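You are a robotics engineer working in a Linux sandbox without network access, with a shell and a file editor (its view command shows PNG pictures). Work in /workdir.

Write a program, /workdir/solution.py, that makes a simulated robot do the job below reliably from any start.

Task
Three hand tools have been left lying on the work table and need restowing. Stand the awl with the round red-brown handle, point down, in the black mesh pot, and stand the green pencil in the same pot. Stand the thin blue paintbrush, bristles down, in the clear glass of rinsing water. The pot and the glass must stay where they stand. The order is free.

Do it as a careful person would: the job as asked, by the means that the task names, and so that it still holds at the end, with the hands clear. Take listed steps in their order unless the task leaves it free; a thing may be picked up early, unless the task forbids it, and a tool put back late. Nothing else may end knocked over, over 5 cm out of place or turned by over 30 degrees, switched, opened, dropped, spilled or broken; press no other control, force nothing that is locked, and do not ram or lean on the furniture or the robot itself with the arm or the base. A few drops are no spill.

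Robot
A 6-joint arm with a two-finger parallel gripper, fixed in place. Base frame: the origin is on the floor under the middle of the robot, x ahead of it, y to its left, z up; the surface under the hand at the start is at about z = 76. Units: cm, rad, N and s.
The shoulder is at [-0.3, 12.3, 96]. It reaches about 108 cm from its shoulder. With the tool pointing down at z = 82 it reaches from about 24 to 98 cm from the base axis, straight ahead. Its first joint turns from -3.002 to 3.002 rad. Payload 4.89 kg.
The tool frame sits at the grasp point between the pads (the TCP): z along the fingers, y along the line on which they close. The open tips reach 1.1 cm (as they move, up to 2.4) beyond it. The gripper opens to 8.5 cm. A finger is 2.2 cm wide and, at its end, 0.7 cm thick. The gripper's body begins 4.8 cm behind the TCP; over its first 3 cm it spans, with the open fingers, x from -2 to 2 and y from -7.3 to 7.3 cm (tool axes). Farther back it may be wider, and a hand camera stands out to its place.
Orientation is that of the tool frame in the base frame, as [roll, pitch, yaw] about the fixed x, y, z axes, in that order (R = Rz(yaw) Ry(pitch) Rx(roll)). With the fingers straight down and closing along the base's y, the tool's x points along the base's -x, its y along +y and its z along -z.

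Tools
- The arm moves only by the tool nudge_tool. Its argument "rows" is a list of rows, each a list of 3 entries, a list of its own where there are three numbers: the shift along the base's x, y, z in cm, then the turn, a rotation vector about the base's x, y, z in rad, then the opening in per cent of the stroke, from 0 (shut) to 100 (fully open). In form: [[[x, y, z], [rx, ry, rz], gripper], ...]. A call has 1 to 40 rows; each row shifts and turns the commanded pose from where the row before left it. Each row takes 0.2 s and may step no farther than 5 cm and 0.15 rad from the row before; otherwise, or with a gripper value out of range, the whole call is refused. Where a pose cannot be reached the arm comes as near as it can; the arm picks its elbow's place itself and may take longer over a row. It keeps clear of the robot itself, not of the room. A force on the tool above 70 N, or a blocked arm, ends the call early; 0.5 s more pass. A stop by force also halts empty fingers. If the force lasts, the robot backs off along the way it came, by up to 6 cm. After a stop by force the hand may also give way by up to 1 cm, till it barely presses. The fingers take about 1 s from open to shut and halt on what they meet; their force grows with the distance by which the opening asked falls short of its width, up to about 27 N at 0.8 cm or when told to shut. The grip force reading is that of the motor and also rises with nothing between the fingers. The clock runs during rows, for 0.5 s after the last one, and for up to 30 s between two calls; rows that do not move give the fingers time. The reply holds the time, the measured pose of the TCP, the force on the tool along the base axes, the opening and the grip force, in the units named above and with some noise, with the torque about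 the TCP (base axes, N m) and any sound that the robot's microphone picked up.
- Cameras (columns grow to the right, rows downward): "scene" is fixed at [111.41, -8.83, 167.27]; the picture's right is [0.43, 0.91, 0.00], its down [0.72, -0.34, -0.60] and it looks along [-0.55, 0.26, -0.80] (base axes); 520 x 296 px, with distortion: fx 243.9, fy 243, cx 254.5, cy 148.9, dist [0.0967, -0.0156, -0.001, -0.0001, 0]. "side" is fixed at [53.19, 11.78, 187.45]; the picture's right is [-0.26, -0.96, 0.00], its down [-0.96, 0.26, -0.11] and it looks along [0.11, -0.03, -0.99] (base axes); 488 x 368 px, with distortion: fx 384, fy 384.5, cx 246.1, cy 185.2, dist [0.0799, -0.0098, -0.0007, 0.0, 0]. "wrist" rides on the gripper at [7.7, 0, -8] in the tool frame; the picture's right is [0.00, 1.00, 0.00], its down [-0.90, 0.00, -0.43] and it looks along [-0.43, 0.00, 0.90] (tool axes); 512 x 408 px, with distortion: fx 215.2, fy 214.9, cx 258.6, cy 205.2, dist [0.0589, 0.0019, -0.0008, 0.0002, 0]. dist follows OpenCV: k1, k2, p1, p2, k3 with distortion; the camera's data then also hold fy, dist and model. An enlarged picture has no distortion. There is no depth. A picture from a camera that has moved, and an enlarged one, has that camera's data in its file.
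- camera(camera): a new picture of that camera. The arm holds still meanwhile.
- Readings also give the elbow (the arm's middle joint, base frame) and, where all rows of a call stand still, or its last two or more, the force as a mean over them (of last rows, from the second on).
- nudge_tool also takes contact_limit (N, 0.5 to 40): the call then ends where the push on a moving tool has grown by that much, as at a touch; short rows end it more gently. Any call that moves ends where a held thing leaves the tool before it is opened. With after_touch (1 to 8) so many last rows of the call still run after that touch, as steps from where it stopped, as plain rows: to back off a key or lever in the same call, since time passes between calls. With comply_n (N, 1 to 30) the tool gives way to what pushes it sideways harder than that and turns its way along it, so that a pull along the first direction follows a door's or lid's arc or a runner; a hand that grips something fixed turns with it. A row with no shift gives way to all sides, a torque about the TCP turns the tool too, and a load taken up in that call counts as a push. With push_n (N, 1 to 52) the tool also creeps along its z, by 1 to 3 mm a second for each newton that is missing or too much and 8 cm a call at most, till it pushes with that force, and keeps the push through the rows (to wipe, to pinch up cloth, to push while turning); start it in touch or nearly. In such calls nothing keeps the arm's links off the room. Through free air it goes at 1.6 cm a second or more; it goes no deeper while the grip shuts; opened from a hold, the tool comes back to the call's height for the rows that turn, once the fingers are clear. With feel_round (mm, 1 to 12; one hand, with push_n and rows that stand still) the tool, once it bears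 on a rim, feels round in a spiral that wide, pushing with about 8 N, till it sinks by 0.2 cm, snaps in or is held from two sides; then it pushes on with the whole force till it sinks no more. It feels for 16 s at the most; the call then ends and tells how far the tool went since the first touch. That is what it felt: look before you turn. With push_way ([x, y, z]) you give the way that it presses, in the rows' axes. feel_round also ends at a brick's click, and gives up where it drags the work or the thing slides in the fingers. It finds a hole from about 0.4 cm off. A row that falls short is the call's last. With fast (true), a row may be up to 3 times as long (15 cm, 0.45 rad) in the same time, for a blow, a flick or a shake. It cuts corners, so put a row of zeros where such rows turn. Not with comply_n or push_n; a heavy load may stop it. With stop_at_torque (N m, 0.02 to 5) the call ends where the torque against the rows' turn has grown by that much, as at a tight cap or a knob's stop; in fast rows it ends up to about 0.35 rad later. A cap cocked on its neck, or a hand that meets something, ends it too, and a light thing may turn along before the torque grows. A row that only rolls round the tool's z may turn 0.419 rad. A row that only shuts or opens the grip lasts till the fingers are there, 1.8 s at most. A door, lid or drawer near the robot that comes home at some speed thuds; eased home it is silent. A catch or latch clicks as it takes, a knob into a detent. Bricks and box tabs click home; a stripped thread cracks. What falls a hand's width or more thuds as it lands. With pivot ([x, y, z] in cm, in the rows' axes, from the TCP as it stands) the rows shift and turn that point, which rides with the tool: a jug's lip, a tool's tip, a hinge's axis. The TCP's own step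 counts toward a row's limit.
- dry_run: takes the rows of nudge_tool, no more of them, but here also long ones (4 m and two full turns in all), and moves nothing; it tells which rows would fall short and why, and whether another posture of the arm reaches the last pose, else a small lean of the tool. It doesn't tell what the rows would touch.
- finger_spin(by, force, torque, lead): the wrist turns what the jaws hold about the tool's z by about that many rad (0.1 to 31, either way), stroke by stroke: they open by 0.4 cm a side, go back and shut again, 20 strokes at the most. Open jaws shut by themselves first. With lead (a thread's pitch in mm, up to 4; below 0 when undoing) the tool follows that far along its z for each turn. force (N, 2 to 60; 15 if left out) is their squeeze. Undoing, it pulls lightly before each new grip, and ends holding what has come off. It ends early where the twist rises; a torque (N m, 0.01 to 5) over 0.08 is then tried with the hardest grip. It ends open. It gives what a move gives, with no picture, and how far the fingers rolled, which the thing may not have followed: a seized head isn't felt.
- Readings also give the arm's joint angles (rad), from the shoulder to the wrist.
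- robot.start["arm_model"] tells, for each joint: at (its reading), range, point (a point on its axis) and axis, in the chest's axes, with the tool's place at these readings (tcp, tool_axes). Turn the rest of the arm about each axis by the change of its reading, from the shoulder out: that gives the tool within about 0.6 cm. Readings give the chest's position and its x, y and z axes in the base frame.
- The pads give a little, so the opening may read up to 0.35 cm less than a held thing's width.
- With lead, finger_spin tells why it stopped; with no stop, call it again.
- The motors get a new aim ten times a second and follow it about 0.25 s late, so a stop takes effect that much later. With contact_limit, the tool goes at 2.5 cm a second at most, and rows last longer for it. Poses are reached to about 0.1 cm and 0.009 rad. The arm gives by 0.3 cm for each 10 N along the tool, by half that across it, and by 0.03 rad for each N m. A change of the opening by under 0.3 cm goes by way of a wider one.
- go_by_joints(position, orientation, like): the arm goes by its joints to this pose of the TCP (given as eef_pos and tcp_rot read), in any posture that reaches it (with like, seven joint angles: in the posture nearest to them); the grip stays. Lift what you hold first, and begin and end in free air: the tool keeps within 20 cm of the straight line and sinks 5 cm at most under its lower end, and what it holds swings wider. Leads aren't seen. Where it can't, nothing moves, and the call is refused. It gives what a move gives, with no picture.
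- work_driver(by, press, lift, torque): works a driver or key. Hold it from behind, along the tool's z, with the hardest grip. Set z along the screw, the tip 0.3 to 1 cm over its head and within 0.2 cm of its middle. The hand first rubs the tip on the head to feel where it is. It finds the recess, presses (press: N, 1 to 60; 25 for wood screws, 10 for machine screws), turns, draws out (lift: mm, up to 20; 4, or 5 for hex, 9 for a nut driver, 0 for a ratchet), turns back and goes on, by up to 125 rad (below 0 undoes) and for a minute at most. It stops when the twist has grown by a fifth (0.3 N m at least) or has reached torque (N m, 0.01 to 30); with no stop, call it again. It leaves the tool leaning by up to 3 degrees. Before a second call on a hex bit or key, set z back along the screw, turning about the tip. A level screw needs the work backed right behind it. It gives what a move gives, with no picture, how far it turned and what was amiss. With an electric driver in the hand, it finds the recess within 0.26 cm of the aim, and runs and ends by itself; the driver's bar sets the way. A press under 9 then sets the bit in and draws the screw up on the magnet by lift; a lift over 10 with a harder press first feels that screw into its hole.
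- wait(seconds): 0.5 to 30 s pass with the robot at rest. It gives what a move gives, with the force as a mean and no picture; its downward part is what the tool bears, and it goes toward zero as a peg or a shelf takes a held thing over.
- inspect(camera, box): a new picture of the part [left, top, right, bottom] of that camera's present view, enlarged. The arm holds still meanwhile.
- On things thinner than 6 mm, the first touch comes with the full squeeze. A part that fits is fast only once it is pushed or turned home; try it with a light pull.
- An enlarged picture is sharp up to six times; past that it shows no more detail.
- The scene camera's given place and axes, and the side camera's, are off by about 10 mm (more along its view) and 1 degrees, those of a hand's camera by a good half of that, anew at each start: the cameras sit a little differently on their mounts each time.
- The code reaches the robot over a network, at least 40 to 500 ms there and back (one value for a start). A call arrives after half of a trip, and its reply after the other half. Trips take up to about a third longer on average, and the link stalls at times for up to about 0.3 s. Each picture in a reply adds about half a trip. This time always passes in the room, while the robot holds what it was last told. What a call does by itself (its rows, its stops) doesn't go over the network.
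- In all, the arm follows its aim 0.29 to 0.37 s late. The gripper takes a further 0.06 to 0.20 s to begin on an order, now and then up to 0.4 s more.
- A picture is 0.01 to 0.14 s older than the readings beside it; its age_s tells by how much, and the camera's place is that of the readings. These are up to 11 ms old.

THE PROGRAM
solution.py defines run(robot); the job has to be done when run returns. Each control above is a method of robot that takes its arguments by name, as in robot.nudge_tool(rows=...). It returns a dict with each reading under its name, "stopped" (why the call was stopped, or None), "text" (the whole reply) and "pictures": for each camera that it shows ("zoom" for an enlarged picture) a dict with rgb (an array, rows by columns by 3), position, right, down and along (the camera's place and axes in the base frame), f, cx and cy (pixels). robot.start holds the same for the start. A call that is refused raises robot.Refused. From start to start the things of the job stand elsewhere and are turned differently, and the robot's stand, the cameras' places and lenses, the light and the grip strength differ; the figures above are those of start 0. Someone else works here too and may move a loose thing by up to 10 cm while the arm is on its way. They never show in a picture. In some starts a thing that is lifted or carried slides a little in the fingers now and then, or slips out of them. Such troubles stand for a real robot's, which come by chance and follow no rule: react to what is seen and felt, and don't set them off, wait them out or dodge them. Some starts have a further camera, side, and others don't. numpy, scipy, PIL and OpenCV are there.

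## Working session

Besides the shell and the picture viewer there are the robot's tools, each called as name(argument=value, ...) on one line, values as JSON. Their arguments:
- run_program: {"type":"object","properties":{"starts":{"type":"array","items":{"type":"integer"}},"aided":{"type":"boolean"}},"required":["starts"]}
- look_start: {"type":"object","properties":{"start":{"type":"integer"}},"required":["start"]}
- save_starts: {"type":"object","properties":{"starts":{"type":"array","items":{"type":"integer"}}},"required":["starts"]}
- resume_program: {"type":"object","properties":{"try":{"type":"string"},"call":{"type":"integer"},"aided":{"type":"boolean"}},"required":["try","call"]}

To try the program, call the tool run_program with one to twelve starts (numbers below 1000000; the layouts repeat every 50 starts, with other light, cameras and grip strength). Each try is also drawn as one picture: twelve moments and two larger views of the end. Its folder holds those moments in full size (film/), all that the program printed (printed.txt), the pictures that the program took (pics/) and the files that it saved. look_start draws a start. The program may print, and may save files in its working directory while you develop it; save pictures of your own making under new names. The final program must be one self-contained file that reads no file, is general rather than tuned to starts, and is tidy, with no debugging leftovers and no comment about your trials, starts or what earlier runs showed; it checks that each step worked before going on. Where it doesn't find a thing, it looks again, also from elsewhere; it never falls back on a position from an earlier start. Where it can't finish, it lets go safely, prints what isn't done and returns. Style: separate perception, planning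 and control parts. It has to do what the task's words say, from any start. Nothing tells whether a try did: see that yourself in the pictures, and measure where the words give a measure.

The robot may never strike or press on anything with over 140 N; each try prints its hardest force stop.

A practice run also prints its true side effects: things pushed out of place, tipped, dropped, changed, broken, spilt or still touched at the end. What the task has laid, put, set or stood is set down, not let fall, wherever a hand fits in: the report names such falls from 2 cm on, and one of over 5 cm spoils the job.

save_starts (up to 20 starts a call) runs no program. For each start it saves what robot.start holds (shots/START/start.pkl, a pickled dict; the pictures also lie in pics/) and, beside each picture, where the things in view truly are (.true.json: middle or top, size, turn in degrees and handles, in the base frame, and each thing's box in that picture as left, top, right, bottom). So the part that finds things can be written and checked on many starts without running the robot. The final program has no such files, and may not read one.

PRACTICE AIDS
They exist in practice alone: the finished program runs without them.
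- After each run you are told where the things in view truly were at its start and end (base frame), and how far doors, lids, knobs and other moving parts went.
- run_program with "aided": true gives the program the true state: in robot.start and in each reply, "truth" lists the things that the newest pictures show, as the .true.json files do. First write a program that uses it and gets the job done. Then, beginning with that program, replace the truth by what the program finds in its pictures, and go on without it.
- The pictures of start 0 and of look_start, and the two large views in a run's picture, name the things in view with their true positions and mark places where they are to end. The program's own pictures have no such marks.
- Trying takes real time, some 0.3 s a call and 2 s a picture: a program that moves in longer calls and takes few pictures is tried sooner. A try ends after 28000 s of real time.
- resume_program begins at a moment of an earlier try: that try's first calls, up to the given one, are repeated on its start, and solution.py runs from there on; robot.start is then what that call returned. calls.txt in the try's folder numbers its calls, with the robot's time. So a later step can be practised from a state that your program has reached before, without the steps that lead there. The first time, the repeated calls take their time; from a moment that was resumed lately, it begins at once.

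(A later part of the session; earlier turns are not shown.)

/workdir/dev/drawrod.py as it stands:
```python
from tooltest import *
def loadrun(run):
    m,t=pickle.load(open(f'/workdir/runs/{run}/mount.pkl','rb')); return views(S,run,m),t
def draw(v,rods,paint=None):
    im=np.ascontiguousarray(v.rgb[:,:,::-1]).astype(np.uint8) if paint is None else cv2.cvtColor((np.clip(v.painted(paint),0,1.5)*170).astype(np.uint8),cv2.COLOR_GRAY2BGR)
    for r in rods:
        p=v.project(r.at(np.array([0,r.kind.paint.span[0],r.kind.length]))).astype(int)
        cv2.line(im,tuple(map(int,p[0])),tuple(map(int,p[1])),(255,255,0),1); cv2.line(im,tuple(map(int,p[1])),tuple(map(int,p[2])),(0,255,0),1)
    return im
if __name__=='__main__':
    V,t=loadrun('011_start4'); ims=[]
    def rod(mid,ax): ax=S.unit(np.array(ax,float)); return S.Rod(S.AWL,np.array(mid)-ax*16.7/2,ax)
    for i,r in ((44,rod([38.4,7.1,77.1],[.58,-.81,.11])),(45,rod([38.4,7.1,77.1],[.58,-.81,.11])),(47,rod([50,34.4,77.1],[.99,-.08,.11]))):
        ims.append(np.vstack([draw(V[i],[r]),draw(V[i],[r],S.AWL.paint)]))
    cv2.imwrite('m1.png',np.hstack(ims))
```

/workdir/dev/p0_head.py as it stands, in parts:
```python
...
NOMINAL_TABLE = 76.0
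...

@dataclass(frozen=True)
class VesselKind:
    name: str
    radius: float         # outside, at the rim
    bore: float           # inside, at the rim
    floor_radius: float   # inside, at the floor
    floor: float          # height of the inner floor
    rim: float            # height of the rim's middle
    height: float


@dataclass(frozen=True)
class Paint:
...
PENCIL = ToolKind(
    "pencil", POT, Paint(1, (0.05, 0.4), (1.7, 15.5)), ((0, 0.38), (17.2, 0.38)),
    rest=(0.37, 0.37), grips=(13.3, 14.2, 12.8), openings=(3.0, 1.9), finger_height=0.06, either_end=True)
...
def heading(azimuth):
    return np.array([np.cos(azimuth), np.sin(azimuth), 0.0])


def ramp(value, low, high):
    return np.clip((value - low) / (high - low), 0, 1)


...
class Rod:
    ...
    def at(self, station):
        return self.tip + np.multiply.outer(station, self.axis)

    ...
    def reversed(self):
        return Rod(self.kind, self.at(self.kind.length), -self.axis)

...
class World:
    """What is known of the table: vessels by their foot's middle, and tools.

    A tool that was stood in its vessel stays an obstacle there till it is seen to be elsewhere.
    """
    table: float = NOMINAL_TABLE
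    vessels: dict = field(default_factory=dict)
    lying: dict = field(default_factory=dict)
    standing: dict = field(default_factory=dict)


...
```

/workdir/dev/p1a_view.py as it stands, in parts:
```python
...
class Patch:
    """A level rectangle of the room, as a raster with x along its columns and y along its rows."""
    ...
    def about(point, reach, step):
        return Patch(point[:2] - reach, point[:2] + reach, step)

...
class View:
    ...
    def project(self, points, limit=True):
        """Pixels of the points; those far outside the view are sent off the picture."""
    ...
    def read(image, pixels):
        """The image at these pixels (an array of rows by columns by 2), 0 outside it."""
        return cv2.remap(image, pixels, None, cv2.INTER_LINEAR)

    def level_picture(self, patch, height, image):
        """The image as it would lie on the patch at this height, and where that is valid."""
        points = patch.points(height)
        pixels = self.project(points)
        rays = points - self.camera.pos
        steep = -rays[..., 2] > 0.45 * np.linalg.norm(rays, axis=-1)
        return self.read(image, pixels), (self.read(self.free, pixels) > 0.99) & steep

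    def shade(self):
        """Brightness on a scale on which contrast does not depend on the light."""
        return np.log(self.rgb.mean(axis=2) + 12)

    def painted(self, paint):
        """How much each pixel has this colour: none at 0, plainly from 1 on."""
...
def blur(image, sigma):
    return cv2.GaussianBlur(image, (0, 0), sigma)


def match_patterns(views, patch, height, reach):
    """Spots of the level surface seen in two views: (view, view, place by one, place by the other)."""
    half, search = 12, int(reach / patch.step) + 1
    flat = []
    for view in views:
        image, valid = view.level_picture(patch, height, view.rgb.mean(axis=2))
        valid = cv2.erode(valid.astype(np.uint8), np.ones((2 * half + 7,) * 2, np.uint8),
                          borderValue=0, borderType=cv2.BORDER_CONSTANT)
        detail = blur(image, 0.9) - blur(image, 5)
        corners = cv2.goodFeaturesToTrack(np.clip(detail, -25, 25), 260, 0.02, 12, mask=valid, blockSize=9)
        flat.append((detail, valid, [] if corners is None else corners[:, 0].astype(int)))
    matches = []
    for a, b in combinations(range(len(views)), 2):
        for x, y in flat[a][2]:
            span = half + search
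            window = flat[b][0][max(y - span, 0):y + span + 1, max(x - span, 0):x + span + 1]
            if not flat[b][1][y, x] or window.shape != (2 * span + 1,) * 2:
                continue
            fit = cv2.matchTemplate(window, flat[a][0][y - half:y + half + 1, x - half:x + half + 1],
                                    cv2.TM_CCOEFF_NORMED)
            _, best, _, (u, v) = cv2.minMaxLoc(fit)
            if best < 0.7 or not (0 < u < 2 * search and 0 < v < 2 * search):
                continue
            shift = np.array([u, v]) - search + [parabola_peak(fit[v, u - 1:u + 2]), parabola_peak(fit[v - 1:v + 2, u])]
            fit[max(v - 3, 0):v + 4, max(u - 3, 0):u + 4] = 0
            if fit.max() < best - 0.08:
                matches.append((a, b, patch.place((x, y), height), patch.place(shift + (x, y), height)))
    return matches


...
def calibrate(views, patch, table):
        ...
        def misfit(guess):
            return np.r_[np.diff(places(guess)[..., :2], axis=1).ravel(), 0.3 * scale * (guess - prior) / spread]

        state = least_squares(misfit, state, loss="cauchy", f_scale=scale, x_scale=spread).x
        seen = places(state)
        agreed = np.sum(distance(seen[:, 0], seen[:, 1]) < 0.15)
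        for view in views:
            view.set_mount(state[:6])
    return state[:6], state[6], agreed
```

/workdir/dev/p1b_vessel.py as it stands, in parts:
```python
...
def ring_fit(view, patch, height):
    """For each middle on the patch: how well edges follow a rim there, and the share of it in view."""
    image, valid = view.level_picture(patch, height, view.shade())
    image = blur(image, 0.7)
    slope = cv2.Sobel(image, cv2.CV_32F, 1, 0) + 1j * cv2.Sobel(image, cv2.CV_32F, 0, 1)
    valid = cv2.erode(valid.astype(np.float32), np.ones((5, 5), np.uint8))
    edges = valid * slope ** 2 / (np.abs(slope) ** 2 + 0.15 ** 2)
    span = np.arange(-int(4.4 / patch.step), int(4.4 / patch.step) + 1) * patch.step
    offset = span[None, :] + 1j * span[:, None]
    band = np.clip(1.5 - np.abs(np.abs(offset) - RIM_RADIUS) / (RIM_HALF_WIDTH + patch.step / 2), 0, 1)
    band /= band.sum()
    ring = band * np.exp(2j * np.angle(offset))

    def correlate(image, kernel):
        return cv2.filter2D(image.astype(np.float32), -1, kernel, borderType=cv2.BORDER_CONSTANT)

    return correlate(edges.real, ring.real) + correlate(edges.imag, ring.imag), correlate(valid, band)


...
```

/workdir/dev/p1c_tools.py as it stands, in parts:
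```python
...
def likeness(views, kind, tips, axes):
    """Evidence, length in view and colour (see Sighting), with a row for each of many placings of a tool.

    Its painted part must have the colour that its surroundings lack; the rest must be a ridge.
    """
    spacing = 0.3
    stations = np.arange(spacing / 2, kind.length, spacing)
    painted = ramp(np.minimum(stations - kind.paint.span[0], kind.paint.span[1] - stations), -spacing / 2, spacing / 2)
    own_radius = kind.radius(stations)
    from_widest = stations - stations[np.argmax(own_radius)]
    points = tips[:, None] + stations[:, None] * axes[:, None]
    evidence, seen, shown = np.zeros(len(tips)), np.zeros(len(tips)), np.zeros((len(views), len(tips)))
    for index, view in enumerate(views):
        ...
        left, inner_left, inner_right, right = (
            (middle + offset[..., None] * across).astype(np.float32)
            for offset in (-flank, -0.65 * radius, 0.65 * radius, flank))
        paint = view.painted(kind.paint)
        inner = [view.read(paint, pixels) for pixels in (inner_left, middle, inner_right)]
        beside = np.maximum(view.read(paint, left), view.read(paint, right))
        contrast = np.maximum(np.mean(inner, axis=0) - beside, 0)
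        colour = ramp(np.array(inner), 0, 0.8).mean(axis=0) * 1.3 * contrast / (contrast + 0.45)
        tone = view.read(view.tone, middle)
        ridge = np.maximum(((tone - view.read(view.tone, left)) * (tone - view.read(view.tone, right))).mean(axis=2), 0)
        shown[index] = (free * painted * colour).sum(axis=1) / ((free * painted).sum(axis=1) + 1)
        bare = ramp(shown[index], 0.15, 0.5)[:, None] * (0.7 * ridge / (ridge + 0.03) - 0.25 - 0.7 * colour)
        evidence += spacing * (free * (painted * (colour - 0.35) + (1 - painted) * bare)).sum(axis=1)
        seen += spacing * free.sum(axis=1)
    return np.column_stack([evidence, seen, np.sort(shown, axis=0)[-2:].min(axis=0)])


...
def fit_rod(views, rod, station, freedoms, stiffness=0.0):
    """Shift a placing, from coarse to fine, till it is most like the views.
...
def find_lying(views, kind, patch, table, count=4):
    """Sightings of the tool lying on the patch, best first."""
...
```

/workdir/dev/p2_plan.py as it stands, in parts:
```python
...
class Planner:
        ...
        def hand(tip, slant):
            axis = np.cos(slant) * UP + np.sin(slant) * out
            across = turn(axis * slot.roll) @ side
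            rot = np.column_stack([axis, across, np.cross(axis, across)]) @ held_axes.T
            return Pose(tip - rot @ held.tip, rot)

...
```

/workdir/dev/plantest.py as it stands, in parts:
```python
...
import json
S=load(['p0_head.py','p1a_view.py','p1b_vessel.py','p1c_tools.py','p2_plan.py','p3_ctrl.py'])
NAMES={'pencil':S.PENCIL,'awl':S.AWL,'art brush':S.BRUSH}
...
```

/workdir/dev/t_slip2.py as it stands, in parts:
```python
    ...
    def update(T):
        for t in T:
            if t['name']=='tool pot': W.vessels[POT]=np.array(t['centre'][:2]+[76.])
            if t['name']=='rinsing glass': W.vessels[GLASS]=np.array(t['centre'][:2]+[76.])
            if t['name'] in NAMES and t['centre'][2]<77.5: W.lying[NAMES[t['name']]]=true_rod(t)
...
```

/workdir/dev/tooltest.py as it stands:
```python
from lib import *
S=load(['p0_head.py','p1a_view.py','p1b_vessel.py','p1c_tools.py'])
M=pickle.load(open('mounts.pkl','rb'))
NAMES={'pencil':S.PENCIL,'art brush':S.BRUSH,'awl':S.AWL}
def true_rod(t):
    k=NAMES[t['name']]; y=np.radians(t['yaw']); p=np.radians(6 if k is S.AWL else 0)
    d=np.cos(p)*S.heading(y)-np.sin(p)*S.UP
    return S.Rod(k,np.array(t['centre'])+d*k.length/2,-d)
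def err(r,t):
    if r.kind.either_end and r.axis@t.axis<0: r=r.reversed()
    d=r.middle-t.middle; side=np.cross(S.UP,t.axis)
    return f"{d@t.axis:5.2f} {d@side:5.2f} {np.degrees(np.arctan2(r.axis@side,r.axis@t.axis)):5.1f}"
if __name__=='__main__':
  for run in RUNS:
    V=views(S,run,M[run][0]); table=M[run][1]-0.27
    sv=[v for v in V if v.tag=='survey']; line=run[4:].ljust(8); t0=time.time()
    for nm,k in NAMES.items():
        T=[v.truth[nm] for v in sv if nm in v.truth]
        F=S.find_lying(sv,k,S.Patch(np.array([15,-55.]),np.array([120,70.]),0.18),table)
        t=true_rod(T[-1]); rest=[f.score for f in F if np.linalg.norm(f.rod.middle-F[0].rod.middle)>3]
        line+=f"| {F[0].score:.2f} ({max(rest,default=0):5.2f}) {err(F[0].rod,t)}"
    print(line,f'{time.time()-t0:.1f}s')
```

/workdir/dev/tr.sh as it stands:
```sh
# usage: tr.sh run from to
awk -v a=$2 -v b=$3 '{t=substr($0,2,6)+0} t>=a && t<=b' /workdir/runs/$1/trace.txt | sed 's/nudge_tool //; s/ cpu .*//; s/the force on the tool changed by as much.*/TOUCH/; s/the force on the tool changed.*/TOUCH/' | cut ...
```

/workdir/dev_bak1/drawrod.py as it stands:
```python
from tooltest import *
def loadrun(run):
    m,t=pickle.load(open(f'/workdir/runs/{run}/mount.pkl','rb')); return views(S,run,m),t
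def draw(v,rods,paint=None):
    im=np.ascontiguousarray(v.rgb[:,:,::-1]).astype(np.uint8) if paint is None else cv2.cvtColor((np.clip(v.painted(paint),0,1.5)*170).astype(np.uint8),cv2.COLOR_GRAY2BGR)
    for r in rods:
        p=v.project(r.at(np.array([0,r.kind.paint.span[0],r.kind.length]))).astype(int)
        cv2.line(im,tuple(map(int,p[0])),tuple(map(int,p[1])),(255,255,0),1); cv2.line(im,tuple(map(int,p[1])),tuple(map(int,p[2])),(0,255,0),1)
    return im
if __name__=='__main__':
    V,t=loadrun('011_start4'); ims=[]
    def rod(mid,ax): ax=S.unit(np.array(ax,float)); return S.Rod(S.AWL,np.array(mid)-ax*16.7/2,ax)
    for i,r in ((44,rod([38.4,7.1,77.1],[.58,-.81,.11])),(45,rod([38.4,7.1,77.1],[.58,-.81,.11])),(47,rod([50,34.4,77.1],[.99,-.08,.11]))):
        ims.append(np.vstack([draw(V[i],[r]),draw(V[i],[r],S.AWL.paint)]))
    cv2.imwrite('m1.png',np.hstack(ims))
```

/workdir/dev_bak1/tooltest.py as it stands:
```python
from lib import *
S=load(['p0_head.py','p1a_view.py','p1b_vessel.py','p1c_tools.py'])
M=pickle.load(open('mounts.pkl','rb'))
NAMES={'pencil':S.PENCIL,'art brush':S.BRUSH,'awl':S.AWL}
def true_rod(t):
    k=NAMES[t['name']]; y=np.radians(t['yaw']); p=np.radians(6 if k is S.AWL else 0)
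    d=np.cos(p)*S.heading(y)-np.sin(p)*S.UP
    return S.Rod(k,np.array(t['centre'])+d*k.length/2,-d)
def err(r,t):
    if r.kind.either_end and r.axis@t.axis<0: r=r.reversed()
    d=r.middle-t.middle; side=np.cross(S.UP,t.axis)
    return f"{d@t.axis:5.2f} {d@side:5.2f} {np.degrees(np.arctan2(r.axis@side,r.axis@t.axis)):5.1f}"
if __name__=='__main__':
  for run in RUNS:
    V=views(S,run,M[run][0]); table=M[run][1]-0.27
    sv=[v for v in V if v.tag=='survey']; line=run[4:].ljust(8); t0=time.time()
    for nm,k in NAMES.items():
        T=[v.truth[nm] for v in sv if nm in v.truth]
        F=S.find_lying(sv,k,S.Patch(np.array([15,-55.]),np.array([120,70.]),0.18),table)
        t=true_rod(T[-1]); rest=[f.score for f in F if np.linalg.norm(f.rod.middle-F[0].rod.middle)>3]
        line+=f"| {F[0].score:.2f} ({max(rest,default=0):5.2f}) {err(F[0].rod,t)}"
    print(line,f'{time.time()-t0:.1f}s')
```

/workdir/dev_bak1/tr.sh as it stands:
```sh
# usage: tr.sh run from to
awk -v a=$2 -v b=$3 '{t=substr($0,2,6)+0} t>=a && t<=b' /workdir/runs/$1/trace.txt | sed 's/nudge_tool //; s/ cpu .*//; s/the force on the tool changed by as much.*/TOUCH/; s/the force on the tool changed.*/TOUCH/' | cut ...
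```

View /workdir/dev/m1.png

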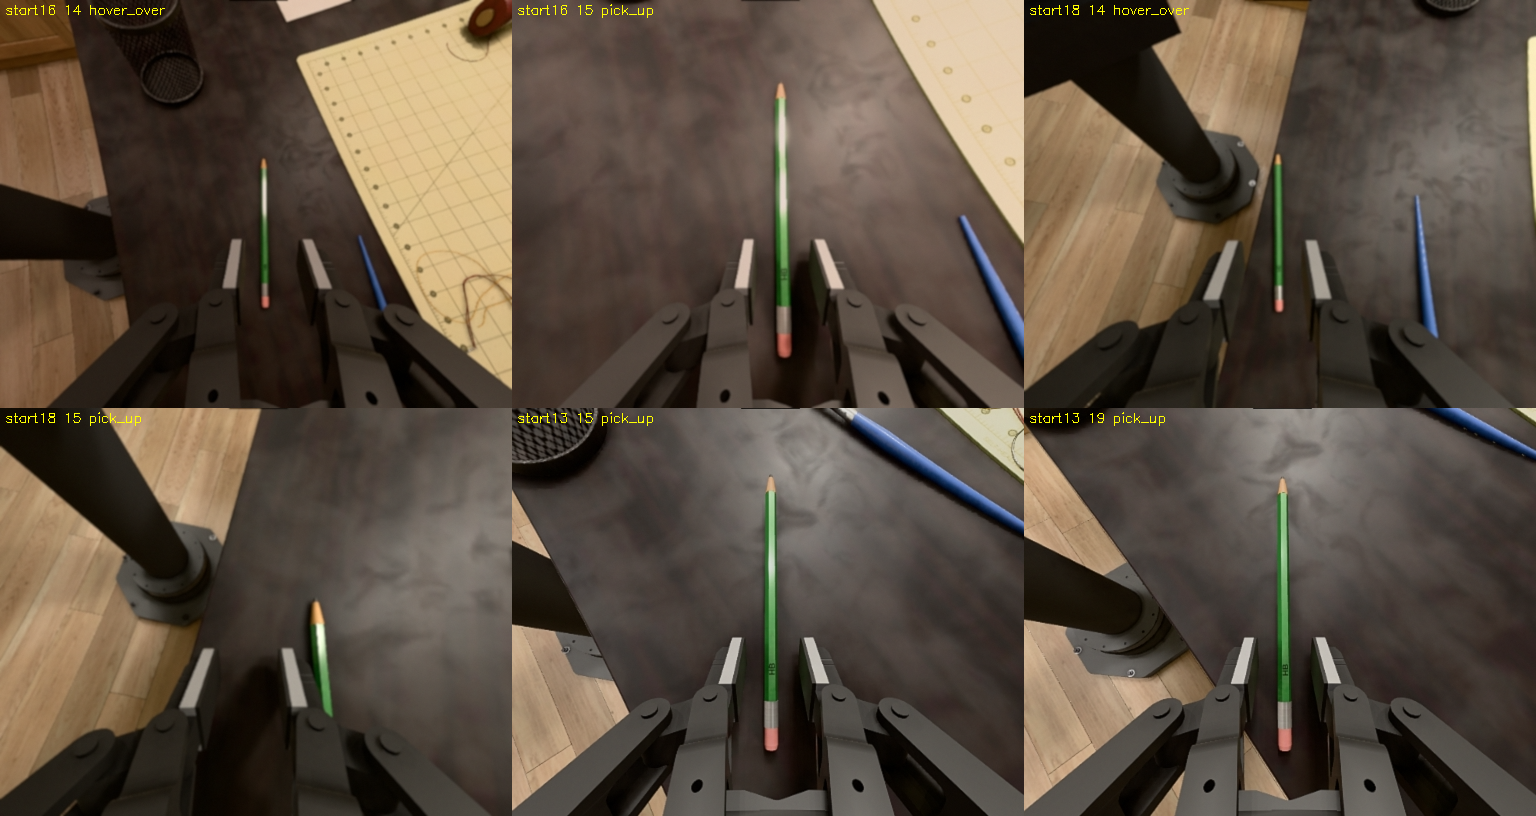

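```bash
cd /workdir; for r in 008_start5 008_start7 009_start5 009_start7; do echo == $r; awk '{k=$2" "$4$5$6$7; if ($1=="==" || $1=="over" || $1=="kept" || $1=="SETBACK" || NR%9==0 || $2<0.3) print}' runs/$r/out.txt | cut -c1-130 | head -32; done; sh dev/tr.sh 013_start14 60 110 150 | grep -A3 "pick_up'\] 1 .* w 0\.[1-9]"
```

```text
== 008_start5
== pencil 0 0.76 14.0
   21.7 0.0 18.0 [ 4.1 -0.7 11.1] [75.9, 76.9] None
== paintbrush 0 0.77 50.3
   51.7 0.77 36.8 [1.6 0.  2. ] [79.0, 80.0] None
== pencil 40 0.7 90.2
   107.4 0.7 36.2 [2.6 0.  5. ] [82.8, 83.8] None
== paintbrush 40 0.78 131.9
   133.4 0.0 29.5 [-2.3  0.1  4.7] [76.0, 77.0] None
== pencil 40 0.76 155.8
   161.1 0.76 37.0 [ 2.6 -0.1  5.1] [85.0, 85.8] None
   163.2 0.16 1.9 [-3.4 -0.1 11.8] [75.9, 77.0] None
== paintbrush 22 0.76 184.4
   197.8 0.76 37.0 [ 0.3 -0.   2.5] [85.0, 86.0] None
== awl 40 3.4 227.7
   235.3 3.4 36.5 [ 3.7 -0.1  5.9] [83.7, 88.7] None
== 008_start7
== pencil 0 0.76 13.6
   28.5 0.74 38.1 [ 4.3 -0.   2.1] [85.1, 85.9] None
   31.1 0.01 27.8 [ 0.7 -2.7  9.1] [76.0, 76.8] stopped in row 8: the held thing left the tool; the commanded pose is now the meas
== paintbrush 0 0.78 50.3
   60.5 0.01 30.1 [ 2.2  1.8 10.8] [75.9, 77.1] None
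== pencil 40 0.75 76.8
   94.1 0.75 38.0 [ 2.6 -0.1  5.1] [83.0, 83.8] None
== paintbrush 40 0.8 112.5
   125.0 0.8 38.0 [-0.3  0.   2.4] [84.8, 86.1] None
== pencil 40 0.77 148.4
   156.1 0.77 38.2 [2.5 0.  5. ] [84.9, 85.7] None
   166.8 0.0 30.6 [-1.5  0.2 10. ] [75.8, 76.9] stopped in row 3: the held thing left the tool; the commanded pose is now the meas
== paintbrush 22 0.75 183.0
   185.6 0.0 30.7 [-1.7  0.6  5.8] [75.7, 77.2] stopped in row 3: the held thing left the tool; the commanded pose is now the meas
== awl 40 3.36 201.2
   216.0 3.36 37.8 [ 3.3 -0.   5.9] [83.4, 88.9] None
== 009_start5
== pencil 0.76 16.6
over
   35.0 0.66 36.2 [ 2.4 -0.   5.2] [84.3, 101.5] None
   50.4 0.66 36.1 [ 2.4 -0.   5.2] [85.3, 102.5] None
   65.1 0.66 36.0 [2.4 0.  5.2] [84.3, 101.5] None
   80.1 0.66 36.1 [ 2.3 -0.   5.2] [85.3, 102.5] None
   95.7 0.66 36.5 [ 2.3 -0.   5.2] [84.2, 101.4] None
   110.8 0.66 36.0 [ 2.4 -0.   5.1] [85.3, 102.5] None
kept
== paintbrush 0.82 130.5
over
   149.4 0.81 36.9 [-0.2  0.   2.2] [84.6, 107.2] None
   164.3 0.81 37.1 [-0.1 -0.   2.1] [83.7, 106.2] None
   178.8 0.81 36.6 [-0.2  0.   2.1] [84.6, 107.1] None
   194.0 0.81 36.9 [-0.2  0.   2.2] [83.6, 106.1] None
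   209.2 0.81 36.5 [-0.1  0.   2.2] [84.6, 107.1] None
   224.3 0.81 36.6 [-0.1 -0.   2.2] [83.7, 106.3] None
kept
== awl 3.38 246.8
over
   261.9 3.38 36.6 [ 3.4 -0.1  5.8] [83.9, 100.7] None
   277.0 3.38 37.0 [ 3.4 -0.1  5.8] [85.0, 101.8] None
   291.9 3.38 36.7 [ 3.4 -0.1  5.8] [83.9, 100.7] None
   307.4 3.38 37.0 [ 3.4 -0.1  5.8] [85.0, 101.9] None
   322.1 3.38 36.9 [ 3.3 -0.1  5.8] [84.0, 100.8] None
   337.6 3.38 37.2 [ 3.3 -0.1  5.8] [85.0, 101.8] None
kept
== 009_start7
== pencil 0.75 13.6
over
   29.7 0.65 36.7 [ 2.4 -0.   5.1] [84.3, 101.5] None
   44.8 0.0 10.6 [10.1 -1.4 11.8] [76.3, 90.9] None
SETBACK a move did not arrive (stopped in row 1: the held thing left the tool; the commanded pose is now the measured one)
== pencil 0.01 66.4
   66.4 0.01 30.6 [-13.5  17.7 -17.6] [76.2, 90.7] None
over
   74.9 0.01 30.2 [ 9.4 -1.6 11.8] [76.2, 90.7] None
   75.9 0.01 30.5 [ 9.3 -1.4 11.8] [76.2, 90.7] None
== paintbrush 0.77 104.1
over
   127.7 0.77 37.8 [-0.3  0.1  2.6] [84.8, 107.3] None
   143.6 0.77 37.8 [-0.3  0.   2.6] [83.6, 106.1] None
   158.9 0.77 37.4 [-0.1  0.1  2.8] [84.4, 106.9] None
   174.0 0.77 38.1 [-0.   0.   2.8] [83.4, 105.9] None
   189.3 0.77 38.1 [0.  0.  2.8] [84.4, 106.9] None
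kept
== awl 3.35 218.4
   218.4 3.35 37.8 [3.9 0.  5.7] [74.7, 79.6] None
over
   239.7 3.29 37.6 [3.  0.  5.4] [84.2, 101.1] None
   255.2 3.29 37.6 [3.1 0.  5.5] [85.3, 102.2] None
   270.5 3.29 38.0 [ 3.1 -0.   5.5] [84.2, 101.1] None
   285.2 3.29 37.1 [ 3.1 -0.   5.5] [85.2, 102.1] None
   300.7 3.29 37.8 [3.  0.  5.5] [84.3, 101.2] None
kept
[  86.8] ['pick_up'] 1 [50.89, 17.72, 78.57] w 0.76 f [-0.1, -0.2, -0.4]  
[  88.5] ['pick_up'] 5 [50.79, 17.62, 90.83] w 0.76 f [-0.7, -0.2, -0.6]  
[  94.1] ['travel', 'line_up'] 24 [28.41, 41.66, 105.52] w 0.76 f [0.1, -0.3, -0.6]  
[  94.1] PICTURE 16 stand_up line_up
```

```bash
cd /workdir/dev; sh tr.sh 013_start14 94 125 150 | head -24; cat > x3.py <<'E'
from drawrod import *
ims=[]
G=S.Patch(np.array([0,-60.]),np.array([120,75.]),0.4)
for run in ('013_start13','013_start18','013_start16','013_start1'):
    V,t=loadrun(run); tot=0;cov=0
    for v in V[:8]:
        im,ok=v.level_picture(G,t,v.rgb); tot=tot+im*ok[...,None]; cov=cov+ok
    ims.append(np.clip(tot/(cov[...,None]+1e-3)*1.3,0,255)[::-1,:,::-1].astype(np.uint8))
cv2.imwrite('m1.png',np.hstack(ims))
E
python x3.py
```

```text
[  94.1] ['travel', 'line_up'] 24 [28.41, 41.66, 105.52] w 0.76 f [0.1, -0.3, -0.6]  
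[  94.1] PICTURE 16 stand_up line_up
[  94.1]     TRUTH held pencil [29.7, 41.4, 100.2] believed [29.44 41.4  99.7 ]
[  94.1]     fit_held pencil score 0.29/0.70 mid [29.6 41.5 99.7] axis [ 0.13 -0.04  0.99] tip moved [ 0.48  0.05 -0.07]
[  94.1]     rim_in_view 1.0
[  94.1]     find_rims [(0.59, [34.7, 40.17, 85.76])]
[  94.1]     find_rims [(0.6, [34.72, 40.16, 85.76]), (0.3, [48.96, 33.3, 85.76]), (0.28, [34.61, 56.72, 85.76])]
[  95.7] ['travel', 'stand_up'] 3 [35.19, 40.02, 103.46] w 0.76 f [0.3, -0.3, -0.5]  
[  98.5] ['stand_up'] 3 [34.84, 40.18, 98.29] w 0.0 f [0.0, -0.1, 0.1]  
[  98.5] PICTURE 17 stand_up stand_up
[  98.5]     TRUTH held pencil [36.3, 41.0, 83.9] believed [35.84 39.92 92.4 ]
[  98.5]     rim_in_view 1.0
[  98.5]     find_rims [(0.54, [34.67, 40.13, 85.76])]
[  98.5]     find_rims [(0.55, [34.67, 40.14, 85.76]), (0.28, [34.86, 55.28, 85.76]), (0.26, [30.88, 48.84, 85.76])]
[  99.6] ['stand_up'] 4 [34.82, 40.18, 98.25] w 0.0 f [0.8, -1.2, -0.5] stopped in row 1: the held thing left the tool; the commande 
[  99.6] >>> Setback: the pencil is no longer held
[ 101.1] wait ['recover'] 0 [34.82, 40.17, 98.26] w 0.0 f [0.4, -0.2, 0.1]  
[ 101.1] >>> The pencil has left the fingers
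[ 102.4] ['recover'] 1 [34.82, 40.17, 98.26] w 2.02 f [-0.7, 0.3, 0.0]  
[ 105.0] ['recover'] 3 [32.52, 40.77, 102.45] w 2.02 f [0.2, 0.4, 0.2]  
[ 106.8] ['check_vessel'] 1 [32.52, 40.78, 102.45] w 8.48 f [1.1, -0.4, 0.2]  
[ 108.8] ['travel', 'check_vessel'] 6 [29.34, 42.63, 109.35] w 8.48 f [-0.5, -0.3, -0.1]  
[ 108.8] PICTURE 18 check_vessel check_vessel
[ 112.2] ['travel', 'check_vessel'] 13 [36.32, 45.82, 109.13] w 8.48 f [-0.4, 0.4, 1.2]  
```

View /workdir/dev/m1.png

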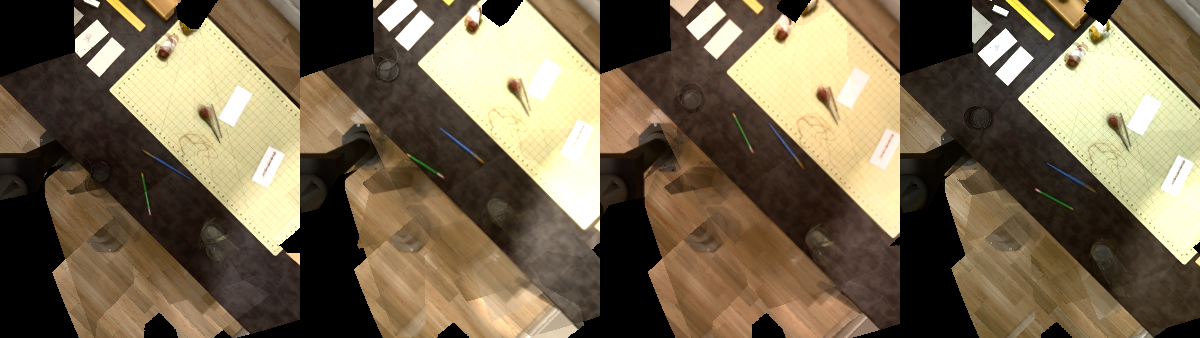

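```bash
cd /workdir/dev; cat > ed.py <<'E'
def sub(path, pairs):
    s=open('/workdir/dev/'+path).read()
    for a,b in pairs:
        assert s.count(a)==1,(path,a,s.count(a)); s=s.replace(a,b)
    open('/workdir/dev/'+path,'w').write(s)
def between(path,a,b):
    s=open('/workdir/dev/'+path).read(); i=s.index(a); return s[i:s.index(b,i) if b else None]
E
python - <<'E'
from ed import *
sub('p0_head.py',[('''@dataclass
class World:''','''@dataclass
class Edge:
    """The table's near edge."""
    normal: np.ndarray   # onto the table
    offset: float

    def inland(self, point):
        return point @ self.normal - self.offset


@dataclass
class World:'''),('''    table: float = NOMINAL_TABLE
''','''    table: float = NOMINAL_TABLE
    edge: Edge = None
''')])
sub('p1a_view.py',[('''def match_patterns(''','''def gradient(image):
    """As complex numbers: along the columns, and along the rows."""
    return cv2.Sobel(image, cv2.CV_32F, 1, 0) + 1j * cv2.Sobel(image, cv2.CV_32F, 0, 1)


def match_patterns('''),
('''    return state[:6], state[6], agreed
''','''    return state[:6], state[6], agreed


def find_edge(views, patch, table, outside, inside):
    """The plainest straight line at the table's height that parts a point from the things on the table."""
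    total, cover = 0, 1
    for view in views:
        image, valid = view.level_picture(patch, table, view.shade())
        slope, valid = gradient(blur(image, 1.0)), ndimage.binary_erosion(valid, iterations=3)
        total, cover = total + valid * slope / (np.abs(slope) + 0.5), cover + valid
    slope, points = (total / cover).ravel(), patch.points(table).reshape(-1, 3)
    best, edge = -1, None
    for azimuth in np.radians(np.arange(360)):
        normal = heading(azimuth)
        span = int(((inside - outside) @ normal).min())
        if span > 0:
            bins = np.clip((points - outside) @ normal, 0, span + 1).astype(int)
            strength = np.abs(np.bincount(bins, (slope * np.exp(-1j * azimuth)).real, span + 2))[1:span + 1]
            if strength.max() > best:
                best, edge = strength.max(), Edge(normal, outside @ normal + strength.argmax() + 1.5)
    return edge
''')])
sub('p1b_vessel.py',[('''    image = blur(image, 0.7)
    slope = cv2.Sobel(image, cv2.CV_32F, 1, 0) + 1j * cv2.Sobel(image, cv2.CV_32F, 0, 1)
''','''    slope = gradient(blur(image, 0.7))
''')])
sub('p1c_tools.py',[(between('p1c_tools.py','        tone = view.read(view.tone, middle)','        seen += spacing'),
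'''        over_left, over_right = (view.read(view.tone, middle) - view.read(view.tone, side) for side in (left, right))
        ridge = np.maximum((over_left * over_right).mean(axis=2), 0)
        glare = ramp(np.minimum(over_left, over_right).min(axis=2), 0.1, 0.5)
        shown[index] = (free * painted * colour).sum(axis=1) / ((free * painted).sum(axis=1) + 1)
        has_colour = ramp(shown[index], 0.15, 0.5)[:, None]
        coat = np.maximum(colour, 0.55 * glare * has_colour) - 0.35
        bare = has_colour * (0.7 * ridge / (ridge + 0.03) - 0.25 - 0.7 * colour)
        evidence += spacing * (free * (painted * coat + (1 - painted) * bare)).sum(axis=1)
'''),('''    Its painted part must have the colour that its surroundings lack; the rest must be a ridge.
''','''    Its painted part must have the colour that its surroundings lack, or a glare; the rest must be a ridge.
''')])
E
cat > x3.py <<'E'
from drawrod import *
G=S.Patch(np.array([10,-60.]),np.array([120,75.]),0.4)
for run in sorted(os.path.basename(p) for p in glob.glob('/workdir/runs/01[13]_*')):
    V,t=loadrun(run); T={}
    for v in V[:8]: T.update(v.truth)
    ins=np.array([T[n]['centre'] for n in ('tool pot','rinsing glass','pencil','art brush','awl')]); t0=time.time()
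    e=S.find_edge(V[:8],G,t,np.array([6,0,76.]),ins); print(run,round(np.degrees(np.arctan2(e.normal[1],e.normal[0]))),e.inland(ins).round(1),round(time.time()-t0,1))
V,t=loadrun('013_start16')
for i,v in enumerate(V):
    if v.tag.split()[0]=='pick_up' and 'pencil' in v.truth and np.linalg.norm((v.hand.pos-v.truth['pencil']['centre'])[:2])<9:
        f=S.find_lying([v],S.PENCIL,S.Patch.about(np.array(v.truth['pencil']['centre']),22,0.15),t,2)[0]; print(i,v.tag,round(f.score,2),round(f.colour,2),err(f.rod,true_rod(v.truth['pencil'])))
E
(python x3.py > o0.txt 2>&1; python bench.py $(cd ../runs; ls -d 013_* | grep -v "t13\|t16" | tr '\n' ',' | sed 's/,$//') stand,lying >> o0.txt 2>&1) & python bench.py - stand,lying > o1.txt 2>&1; wait; cut -c1-120 o0.txt; grep "^(" o1.txt | cut -c1-120
```

```text
011_start0 45 [20.  20.1  5.4 21.8 47.8] 1.1
011_start10 45 [18.2 22.2  4.7 18.9 47.9] 1.0
011_start11 45 [17.5 12.7 10.3 19.4 47.9] 1.1
011_start19 45 [10.8 16.7  7.  23.6 47.9] 1.0
011_start3 45 [23.3  4.9 19.   5.1 47.8] 1.2
011_start4 45 [17.4 13.4  8.2  4.9 47.9] 0.9
011_start5 45 [17.4 21.2 25.4  5.8 47.8] 0.9
011_start7 45 [15.5 20.9  6.4 16.7 47.9] 0.9
013_start1 45 [13.7  9.7 11.5 22.4 47.8] 0.8
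013_start12 45 [22.8 11.6 10.4 11.8 47.8] 0.8
013_start13 45 [ 4.1 17.1 10.7 24.6 47.8] 0.9
013_start14 44 [13.  10.1 12.3 21.3 47.4] 0.6
013_start16 44 [10.8  7.5 16.3 25.1 47.5] 0.7
013_start17 45 [ 7.3 11.7 21.6  7.3 47.9] 0.7
013_start18 44 [17.8 11.2  2.2 18.3 47.4] 0.7
013_start19 45 [10.8 16.7  7.  23.6 47.9] 0.9
013_start4 45 [17.4 13.4  8.2  4.9 47.9] 0.7
013_start7 45 [15.5 20.9  6.4 16.7 47.9] 0.6
14 pick_up hover_over 0.34 0.53 -0.28 -0.06   0.4
15 pick_up pick_up 0.29 0.5  2.92  0.01   0.1
18 pick_up hover_over 0.34 0.52 -0.28 -0.08   0.7
19 pick_up pick_up 0.27 0.49  3.27  0.03   0.6
22 pick_up hover_over 0.34 0.53 -0.21 -0.08   0.9
23 pick_up pick_up 0.27 0.49  4.42  0.04   0.5
51 pick_up hover_over 0.35 0.55 -0.53 -0.05   0.3
52 pick_up pick_up 0.28 0.5  3.72  0.08   0.8
55 pick_up hover_over 0.34 0.56 -0.25 -0.04   0.7
56 pick_up pick_up 0.29 0.5  3.48  0.05   0.3
59 pick_up hover_over 0.34 0.52 -0.18 -0.09   0.7
60 pick_up pick_up 0.26 0.48  3.27 -0.01   0.3
63 pick_up hover_over 0.34 0.52 -0.53 -0.01   0.0
64 pick_up pick_up 0.26 0.48  4.18 -0.01   0.1
67 pick_up hover_over 0.34 0.53 -0.53 -0.04   0.5
68 pick_up pick_up 0.29 0.51  3.48  0.09   0.5
71 pick_up hover_over 0.34 0.52 -0.28 -0.08   0.7
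72 pick_up pick_up 0.29 0.5  3.86  0.03  -0.2
('lying', 'art brush', 'hover_over', True)     9  0.45  0.48  0.51 |  0.94  1.00  1.05 |  0.04  0.13  0.53
('lying', 'art brush', 'search', True)         1  0.48  0.48  0.48 |  0.86  0.86  0.86 |  0.46  0.46  0.46
('lying', 'art brush', 'survey', True)         8  0.49  0.56  0.59 |  0.92  0.99  1.03 |  0.08  0.14  0.39
('lying', 'awl', 'hover_over', False)          19 -0.12 -0.07 -0.03 |  0.05  0.11  0.20 |  0.00  0.00  0.00
('lying', 'awl', 'hover_over', True)           8  0.32  0.34  0.36 |  0.73  0.84  0.85 |  0.09  0.15  0.22
('lying', 'awl', 'search', False)              4 -0.08 -0.06 -0.00 |  0.00  0.01  0.14 |  0.00  0.00  0.00
('lying', 'awl', 'survey', False)              24 -0.16 -0.04  0.07 |  0.00  0.22  0.70 |  0.00  0.00  0.00
('lying', 'awl', 'survey', True)               8  0.26  0.34  0.38 |  0.59  0.74  0.78 |  0.06  0.20  0.49
('lying', 'pencil', 'hover_over', True)        9  0.45  0.50  0.54 |  0.84  0.99  1.05 |  0.13  0.38  0.58
('lying', 'pencil', 'search', True)            1  0.43  0.43  0.43 |  0.52  0.52  0.52 |  0.37  0.37  0.37
('lying', 'pencil', 'survey', True)            8  0.55  0.59  0.63 |  0.95  1.00  1.04 |  0.11  0.36  0.51
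('rim', 'glass')                               22  0.33  0.47  0.58 |  0.16  0.19  0.25 |  0.02  0.08  0.18
('rim', 'mesh pot')                            27  0.38  0.53  0.71 |  0.18  0.23  0.30 |  0.01  0.12  0.23
('stand', 'art brush', np.False_)              8 -0.23 -0.23 -0.21 |  0.00  0.00  0.00 |  0.00  0.00  0.00
('stand', 'art brush', np.True_)               14  0.24  0.39  0.46 |  0.48  0.80  0.97 |  0.05  0.12  0.20
('stand', 'awl', np.False_)                    14 -0.14 -0.09 -0.07 |  0.00  0.01  0.09 |  0.00  0.00  0.00
('stand', 'awl', np.True_)                     13  0.17  0.24  0.28 |  0.50  0.61  0.71 |  0.04  0.12  0.25
('stand', 'pencil', np.False_)                 7 -0.25 -0.25 -0.18 |  0.00  0.00  0.00 |  0.00  0.00  0.00
('stand', 'pencil', np.True_)                  20  0.42  0.47  0.54 |  0.79  0.88  0.99 |  0.05  0.18  0.47
('lying', 'art brush', 'hover_over', True)     10  0.45  0.47  0.52 |  0.97  1.00  1.06 |  0.09  0.23  0.62
('lying', 'art brush', 'search', False)        8  0.09  0.12  0.13 |  0.00  0.00  0.00 |  0.00  0.00  0.00
('lying', 'art brush', 'search', True)         2  0.54  0.54  0.55 |  0.97  0.97  0.98 |  0.17  0.26  0.35
('lying', 'art brush', 'survey', True)         8  0.49  0.56  0.58 |  0.92  1.02  1.04 |  0.07  0.11  0.39
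('lying', 'awl', 'hover_over', False)          21 -0.10 -0.06 -0.01 |  0.05  0.12  0.22 |  0.00  0.00  0.00
('lying', 'awl', 'hover_over', True)           8  0.32  0.35  0.36 |  0.73  0.84  0.88 |  0.07  0.09  0.22
('lying', 'awl', 'search', False)              74 -0.18 -0.05  0.11 |  0.00  0.05  0.60 |  0.00  0.00  0.00
('lying', 'awl', 'search', True)               2  0.29  0.29  0.29 |  0.60  0.61  0.62 |  0.29  0.32  0.35
('lying', 'awl', 'survey', False)              51 -0.17 -0.03  0.13 |  0.00  0.22  0.80 |  0.00  0.00  0.00
('lying', 'awl', 'survey', True)               9  0.28  0.33  0.37 |  0.56  0.73  0.82 |  0.04  0.24  0.69
('lying', 'pencil', 'hover_over', True)        8  0.48  0.52  0.54 |  0.96  1.03  1.05 |  0.25  0.39  0.52
('lying', 'pencil', 'search', False)           24 -0.03  0.09  0.19 |  0.00  0.00  0.51 |  0.00  0.00  0.00
('lying', 'pencil', 'survey', True)            8  0.45  0.59  0.62 |  0.99  1.01  1.04 |  0.26  0.41  0.58
('rim', 'glass')                               29  0.31  0.45  0.59 |  0.18  0.19  0.30 |  0.01  0.09  0.19
('rim', 'mesh pot')                            41  0.43  0.48  0.70 |  0.16  0.22  0.35 |  0.02  0.08  0.17
('stand', 'art brush', np.False_)              8 -0.23 -0.23 -0.22 |  0.00  0.00  0.00 |  0.00  0.00  0.00
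('stand', 'art brush', np.True_)               21  0.22  0.35  0.51 |  0.49  0.71  0.97 |  0.06  0.13  0.27
('stand', 'awl', np.False_)                    16 -0.12 -0.09 -0.08 |  0.00  0.02  0.07 |  0.00  0.00  0.00
('stand', 'awl', np.True_)                     25  0.16  0.23  0.36 |  0.50  0.62  0.76 |  0.11  0.25  0.85
('stand', 'pencil', np.False_)                 8 -0.25 -0.25 -0.18 |  0.00  0.00  0.00 |  0.00  0.00  0.00
('stand', 'pencil', np.True_)                  33  0.24  0.45  0.55 |  0.43  0.81  0.97 |  0.06  0.18  0.33
```

```bash
cd /workdir/dev; cat > x4.py <<'E'
from drawrod import *
V,t=loadrun('013_start16'); v=V[15]; r=true_rod(v.truth['pencil'])
if r.axis@v.hand.rot[:,0]>0: r=r.reversed()
r=S.fit_rod([v],r,8,[(0.1*np.cross(S.UP,r.axis),)*2]).rod
side=np.cross(S.UP,r.axis)
for s in np.arange(-0.5,18,1.0):
    P=v.project(np.array([[r.at(s)+o*side for o in (-0.62,-0.25,0,0.25,0.62)]]))
    print(s,v.read(v.rgb,P)[0].round().astype(int).tolist(),v.read(v.painted(S.PENCIL.paint),P)[0].round(1),v.read(v.free,P)[0,2])
print([ (d,S.likeness([v],S.PENCIL,r.at(d)[None],r.axis[None])[0,0].round(2)) for d in (-2,-1,0,1,2,3,4,5)])
E
python x4.py
```

```text
-0.5 [[104, 87, 78], [104, 86, 76], [122, 100, 86], [111, 92, 81], [114, 96, 86]] [-0.3 -0.3 -0.3 -0.3 -0.3] 1.0
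0.5 [[102, 83, 75], [186, 138, 101], [229, 175, 138], [186, 143, 110], [116, 97, 88]] [-0.3 -0.3 -0.3 -0.3 -0.3] 1.0
1.5 [[97, 82, 72], [78, 122, 61], [194, 209, 164], [159, 174, 133], [113, 97, 87]] [-0.3  1.   0.1  0.1 -0.3] 1.0
2.5 [[96, 85, 74], [103, 134, 85], [224, 214, 197], [203, 196, 178], [123, 109, 97]] [-0.3  0.5 -0.3 -0.2 -0.3] 1.0
3.5 [[111, 96, 84], [143, 156, 119], [229, 215, 204], [217, 206, 192], [144, 128, 114]] [-0.3  0.1 -0.3 -0.3 -0.3] 1.0
4.5 [[107, 92, 83], [122, 142, 102], [229, 216, 203], [206, 199, 181], [133, 118, 106]] [-0.3  0.2 -0.3 -0.2 -0.3] 1.0
5.5 [[99, 86, 76], [70, 117, 57], [199, 208, 169], [172, 183, 146], [116, 102, 92]] [-0.3  1.1  0.   0.  -0.3] 1.0
6.5 [[96, 81, 70], [66, 114, 53], [199, 207, 171], [186, 200, 158], [113, 99, 88]] [-0.3  1.3  0.   0.1 -0.3] 1.0
7.5 [[95, 80, 71], [96, 128, 81], [220, 212, 197], [214, 207, 190], [116, 102, 90]] [-0.3  0.6 -0.2 -0.2 -0.3] 1.0
8.5 [[89, 78, 70], [98, 127, 82], [222, 213, 198], [216, 207, 192], [107, 93, 82]] [-0.3  0.5 -0.2 -0.3 -0.3] 1.0
9.5 [[83, 72, 63], [61, 110, 50], [194, 207, 167], [188, 202, 161], [95, 82, 71]] [-0.3  1.4  0.1  0.1 -0.3] 1.0
10.5 [[79, 65, 59], [48, 100, 39], [127, 174, 106], [134, 178, 112], [84, 71, 62]] [-0.3  1.8  0.8  0.7 -0.3] 1.0
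11.5 [[69, 55, 48], [42, 93, 34], [107, 161, 92], [120, 165, 98], [74, 62, 53]] [-0.3  2.   1.   0.8 -0.3] 1.0
12.5 [[57, 44, 36], [22, 64, 14], [97, 147, 81], [110, 157, 89], [57, 47, 40]] [-0.3  2.   1.1  0.9 -0.3] 1.0
13.5 [[52, 40, 34], [17, 54, 9], [61, 103, 47], [74, 120, 61], [26, 19, 11]] [-0.3  2.   1.3  1.2 -0.3] 1.0
14.5 [[45, 34, 28], [18, 56, 11], [60, 110, 48], [79, 134, 65], [4, 5, 0]] [-0.3  2.   1.6  1.3  0.4] 1.0
15.5 [[44, 34, 26], [97, 83, 72], [144, 125, 110], [144, 127, 113], [8, 3, 1]] [-0.3 -0.3 -0.3 -0.3 -0.3] 1.0
16.5 [[57, 43, 35], [91, 42, 33], [201, 112, 97], [160, 83, 68], [9, 1, 0]] [-0.3 -0.3 -0.3 -0.3 -0.3] 0.0
17.5 [[53, 38, 31], [26, 14, 7], [17, 10, 2], [17, 9, 3], [18, 9, 2]] [-0.3 -0.3 -0.3 -0.3 -0.3] 0.0
[(-2, np.float64(1.75)), (-1, np.float64(4.37)), (0, np.float64(4.8)), (1, np.float64(4.25)), (2, np.float64(4.88)), (3, np.float64(5.02)), (4, np.float64(4.79)), (5, np.float64(4.41))]
```

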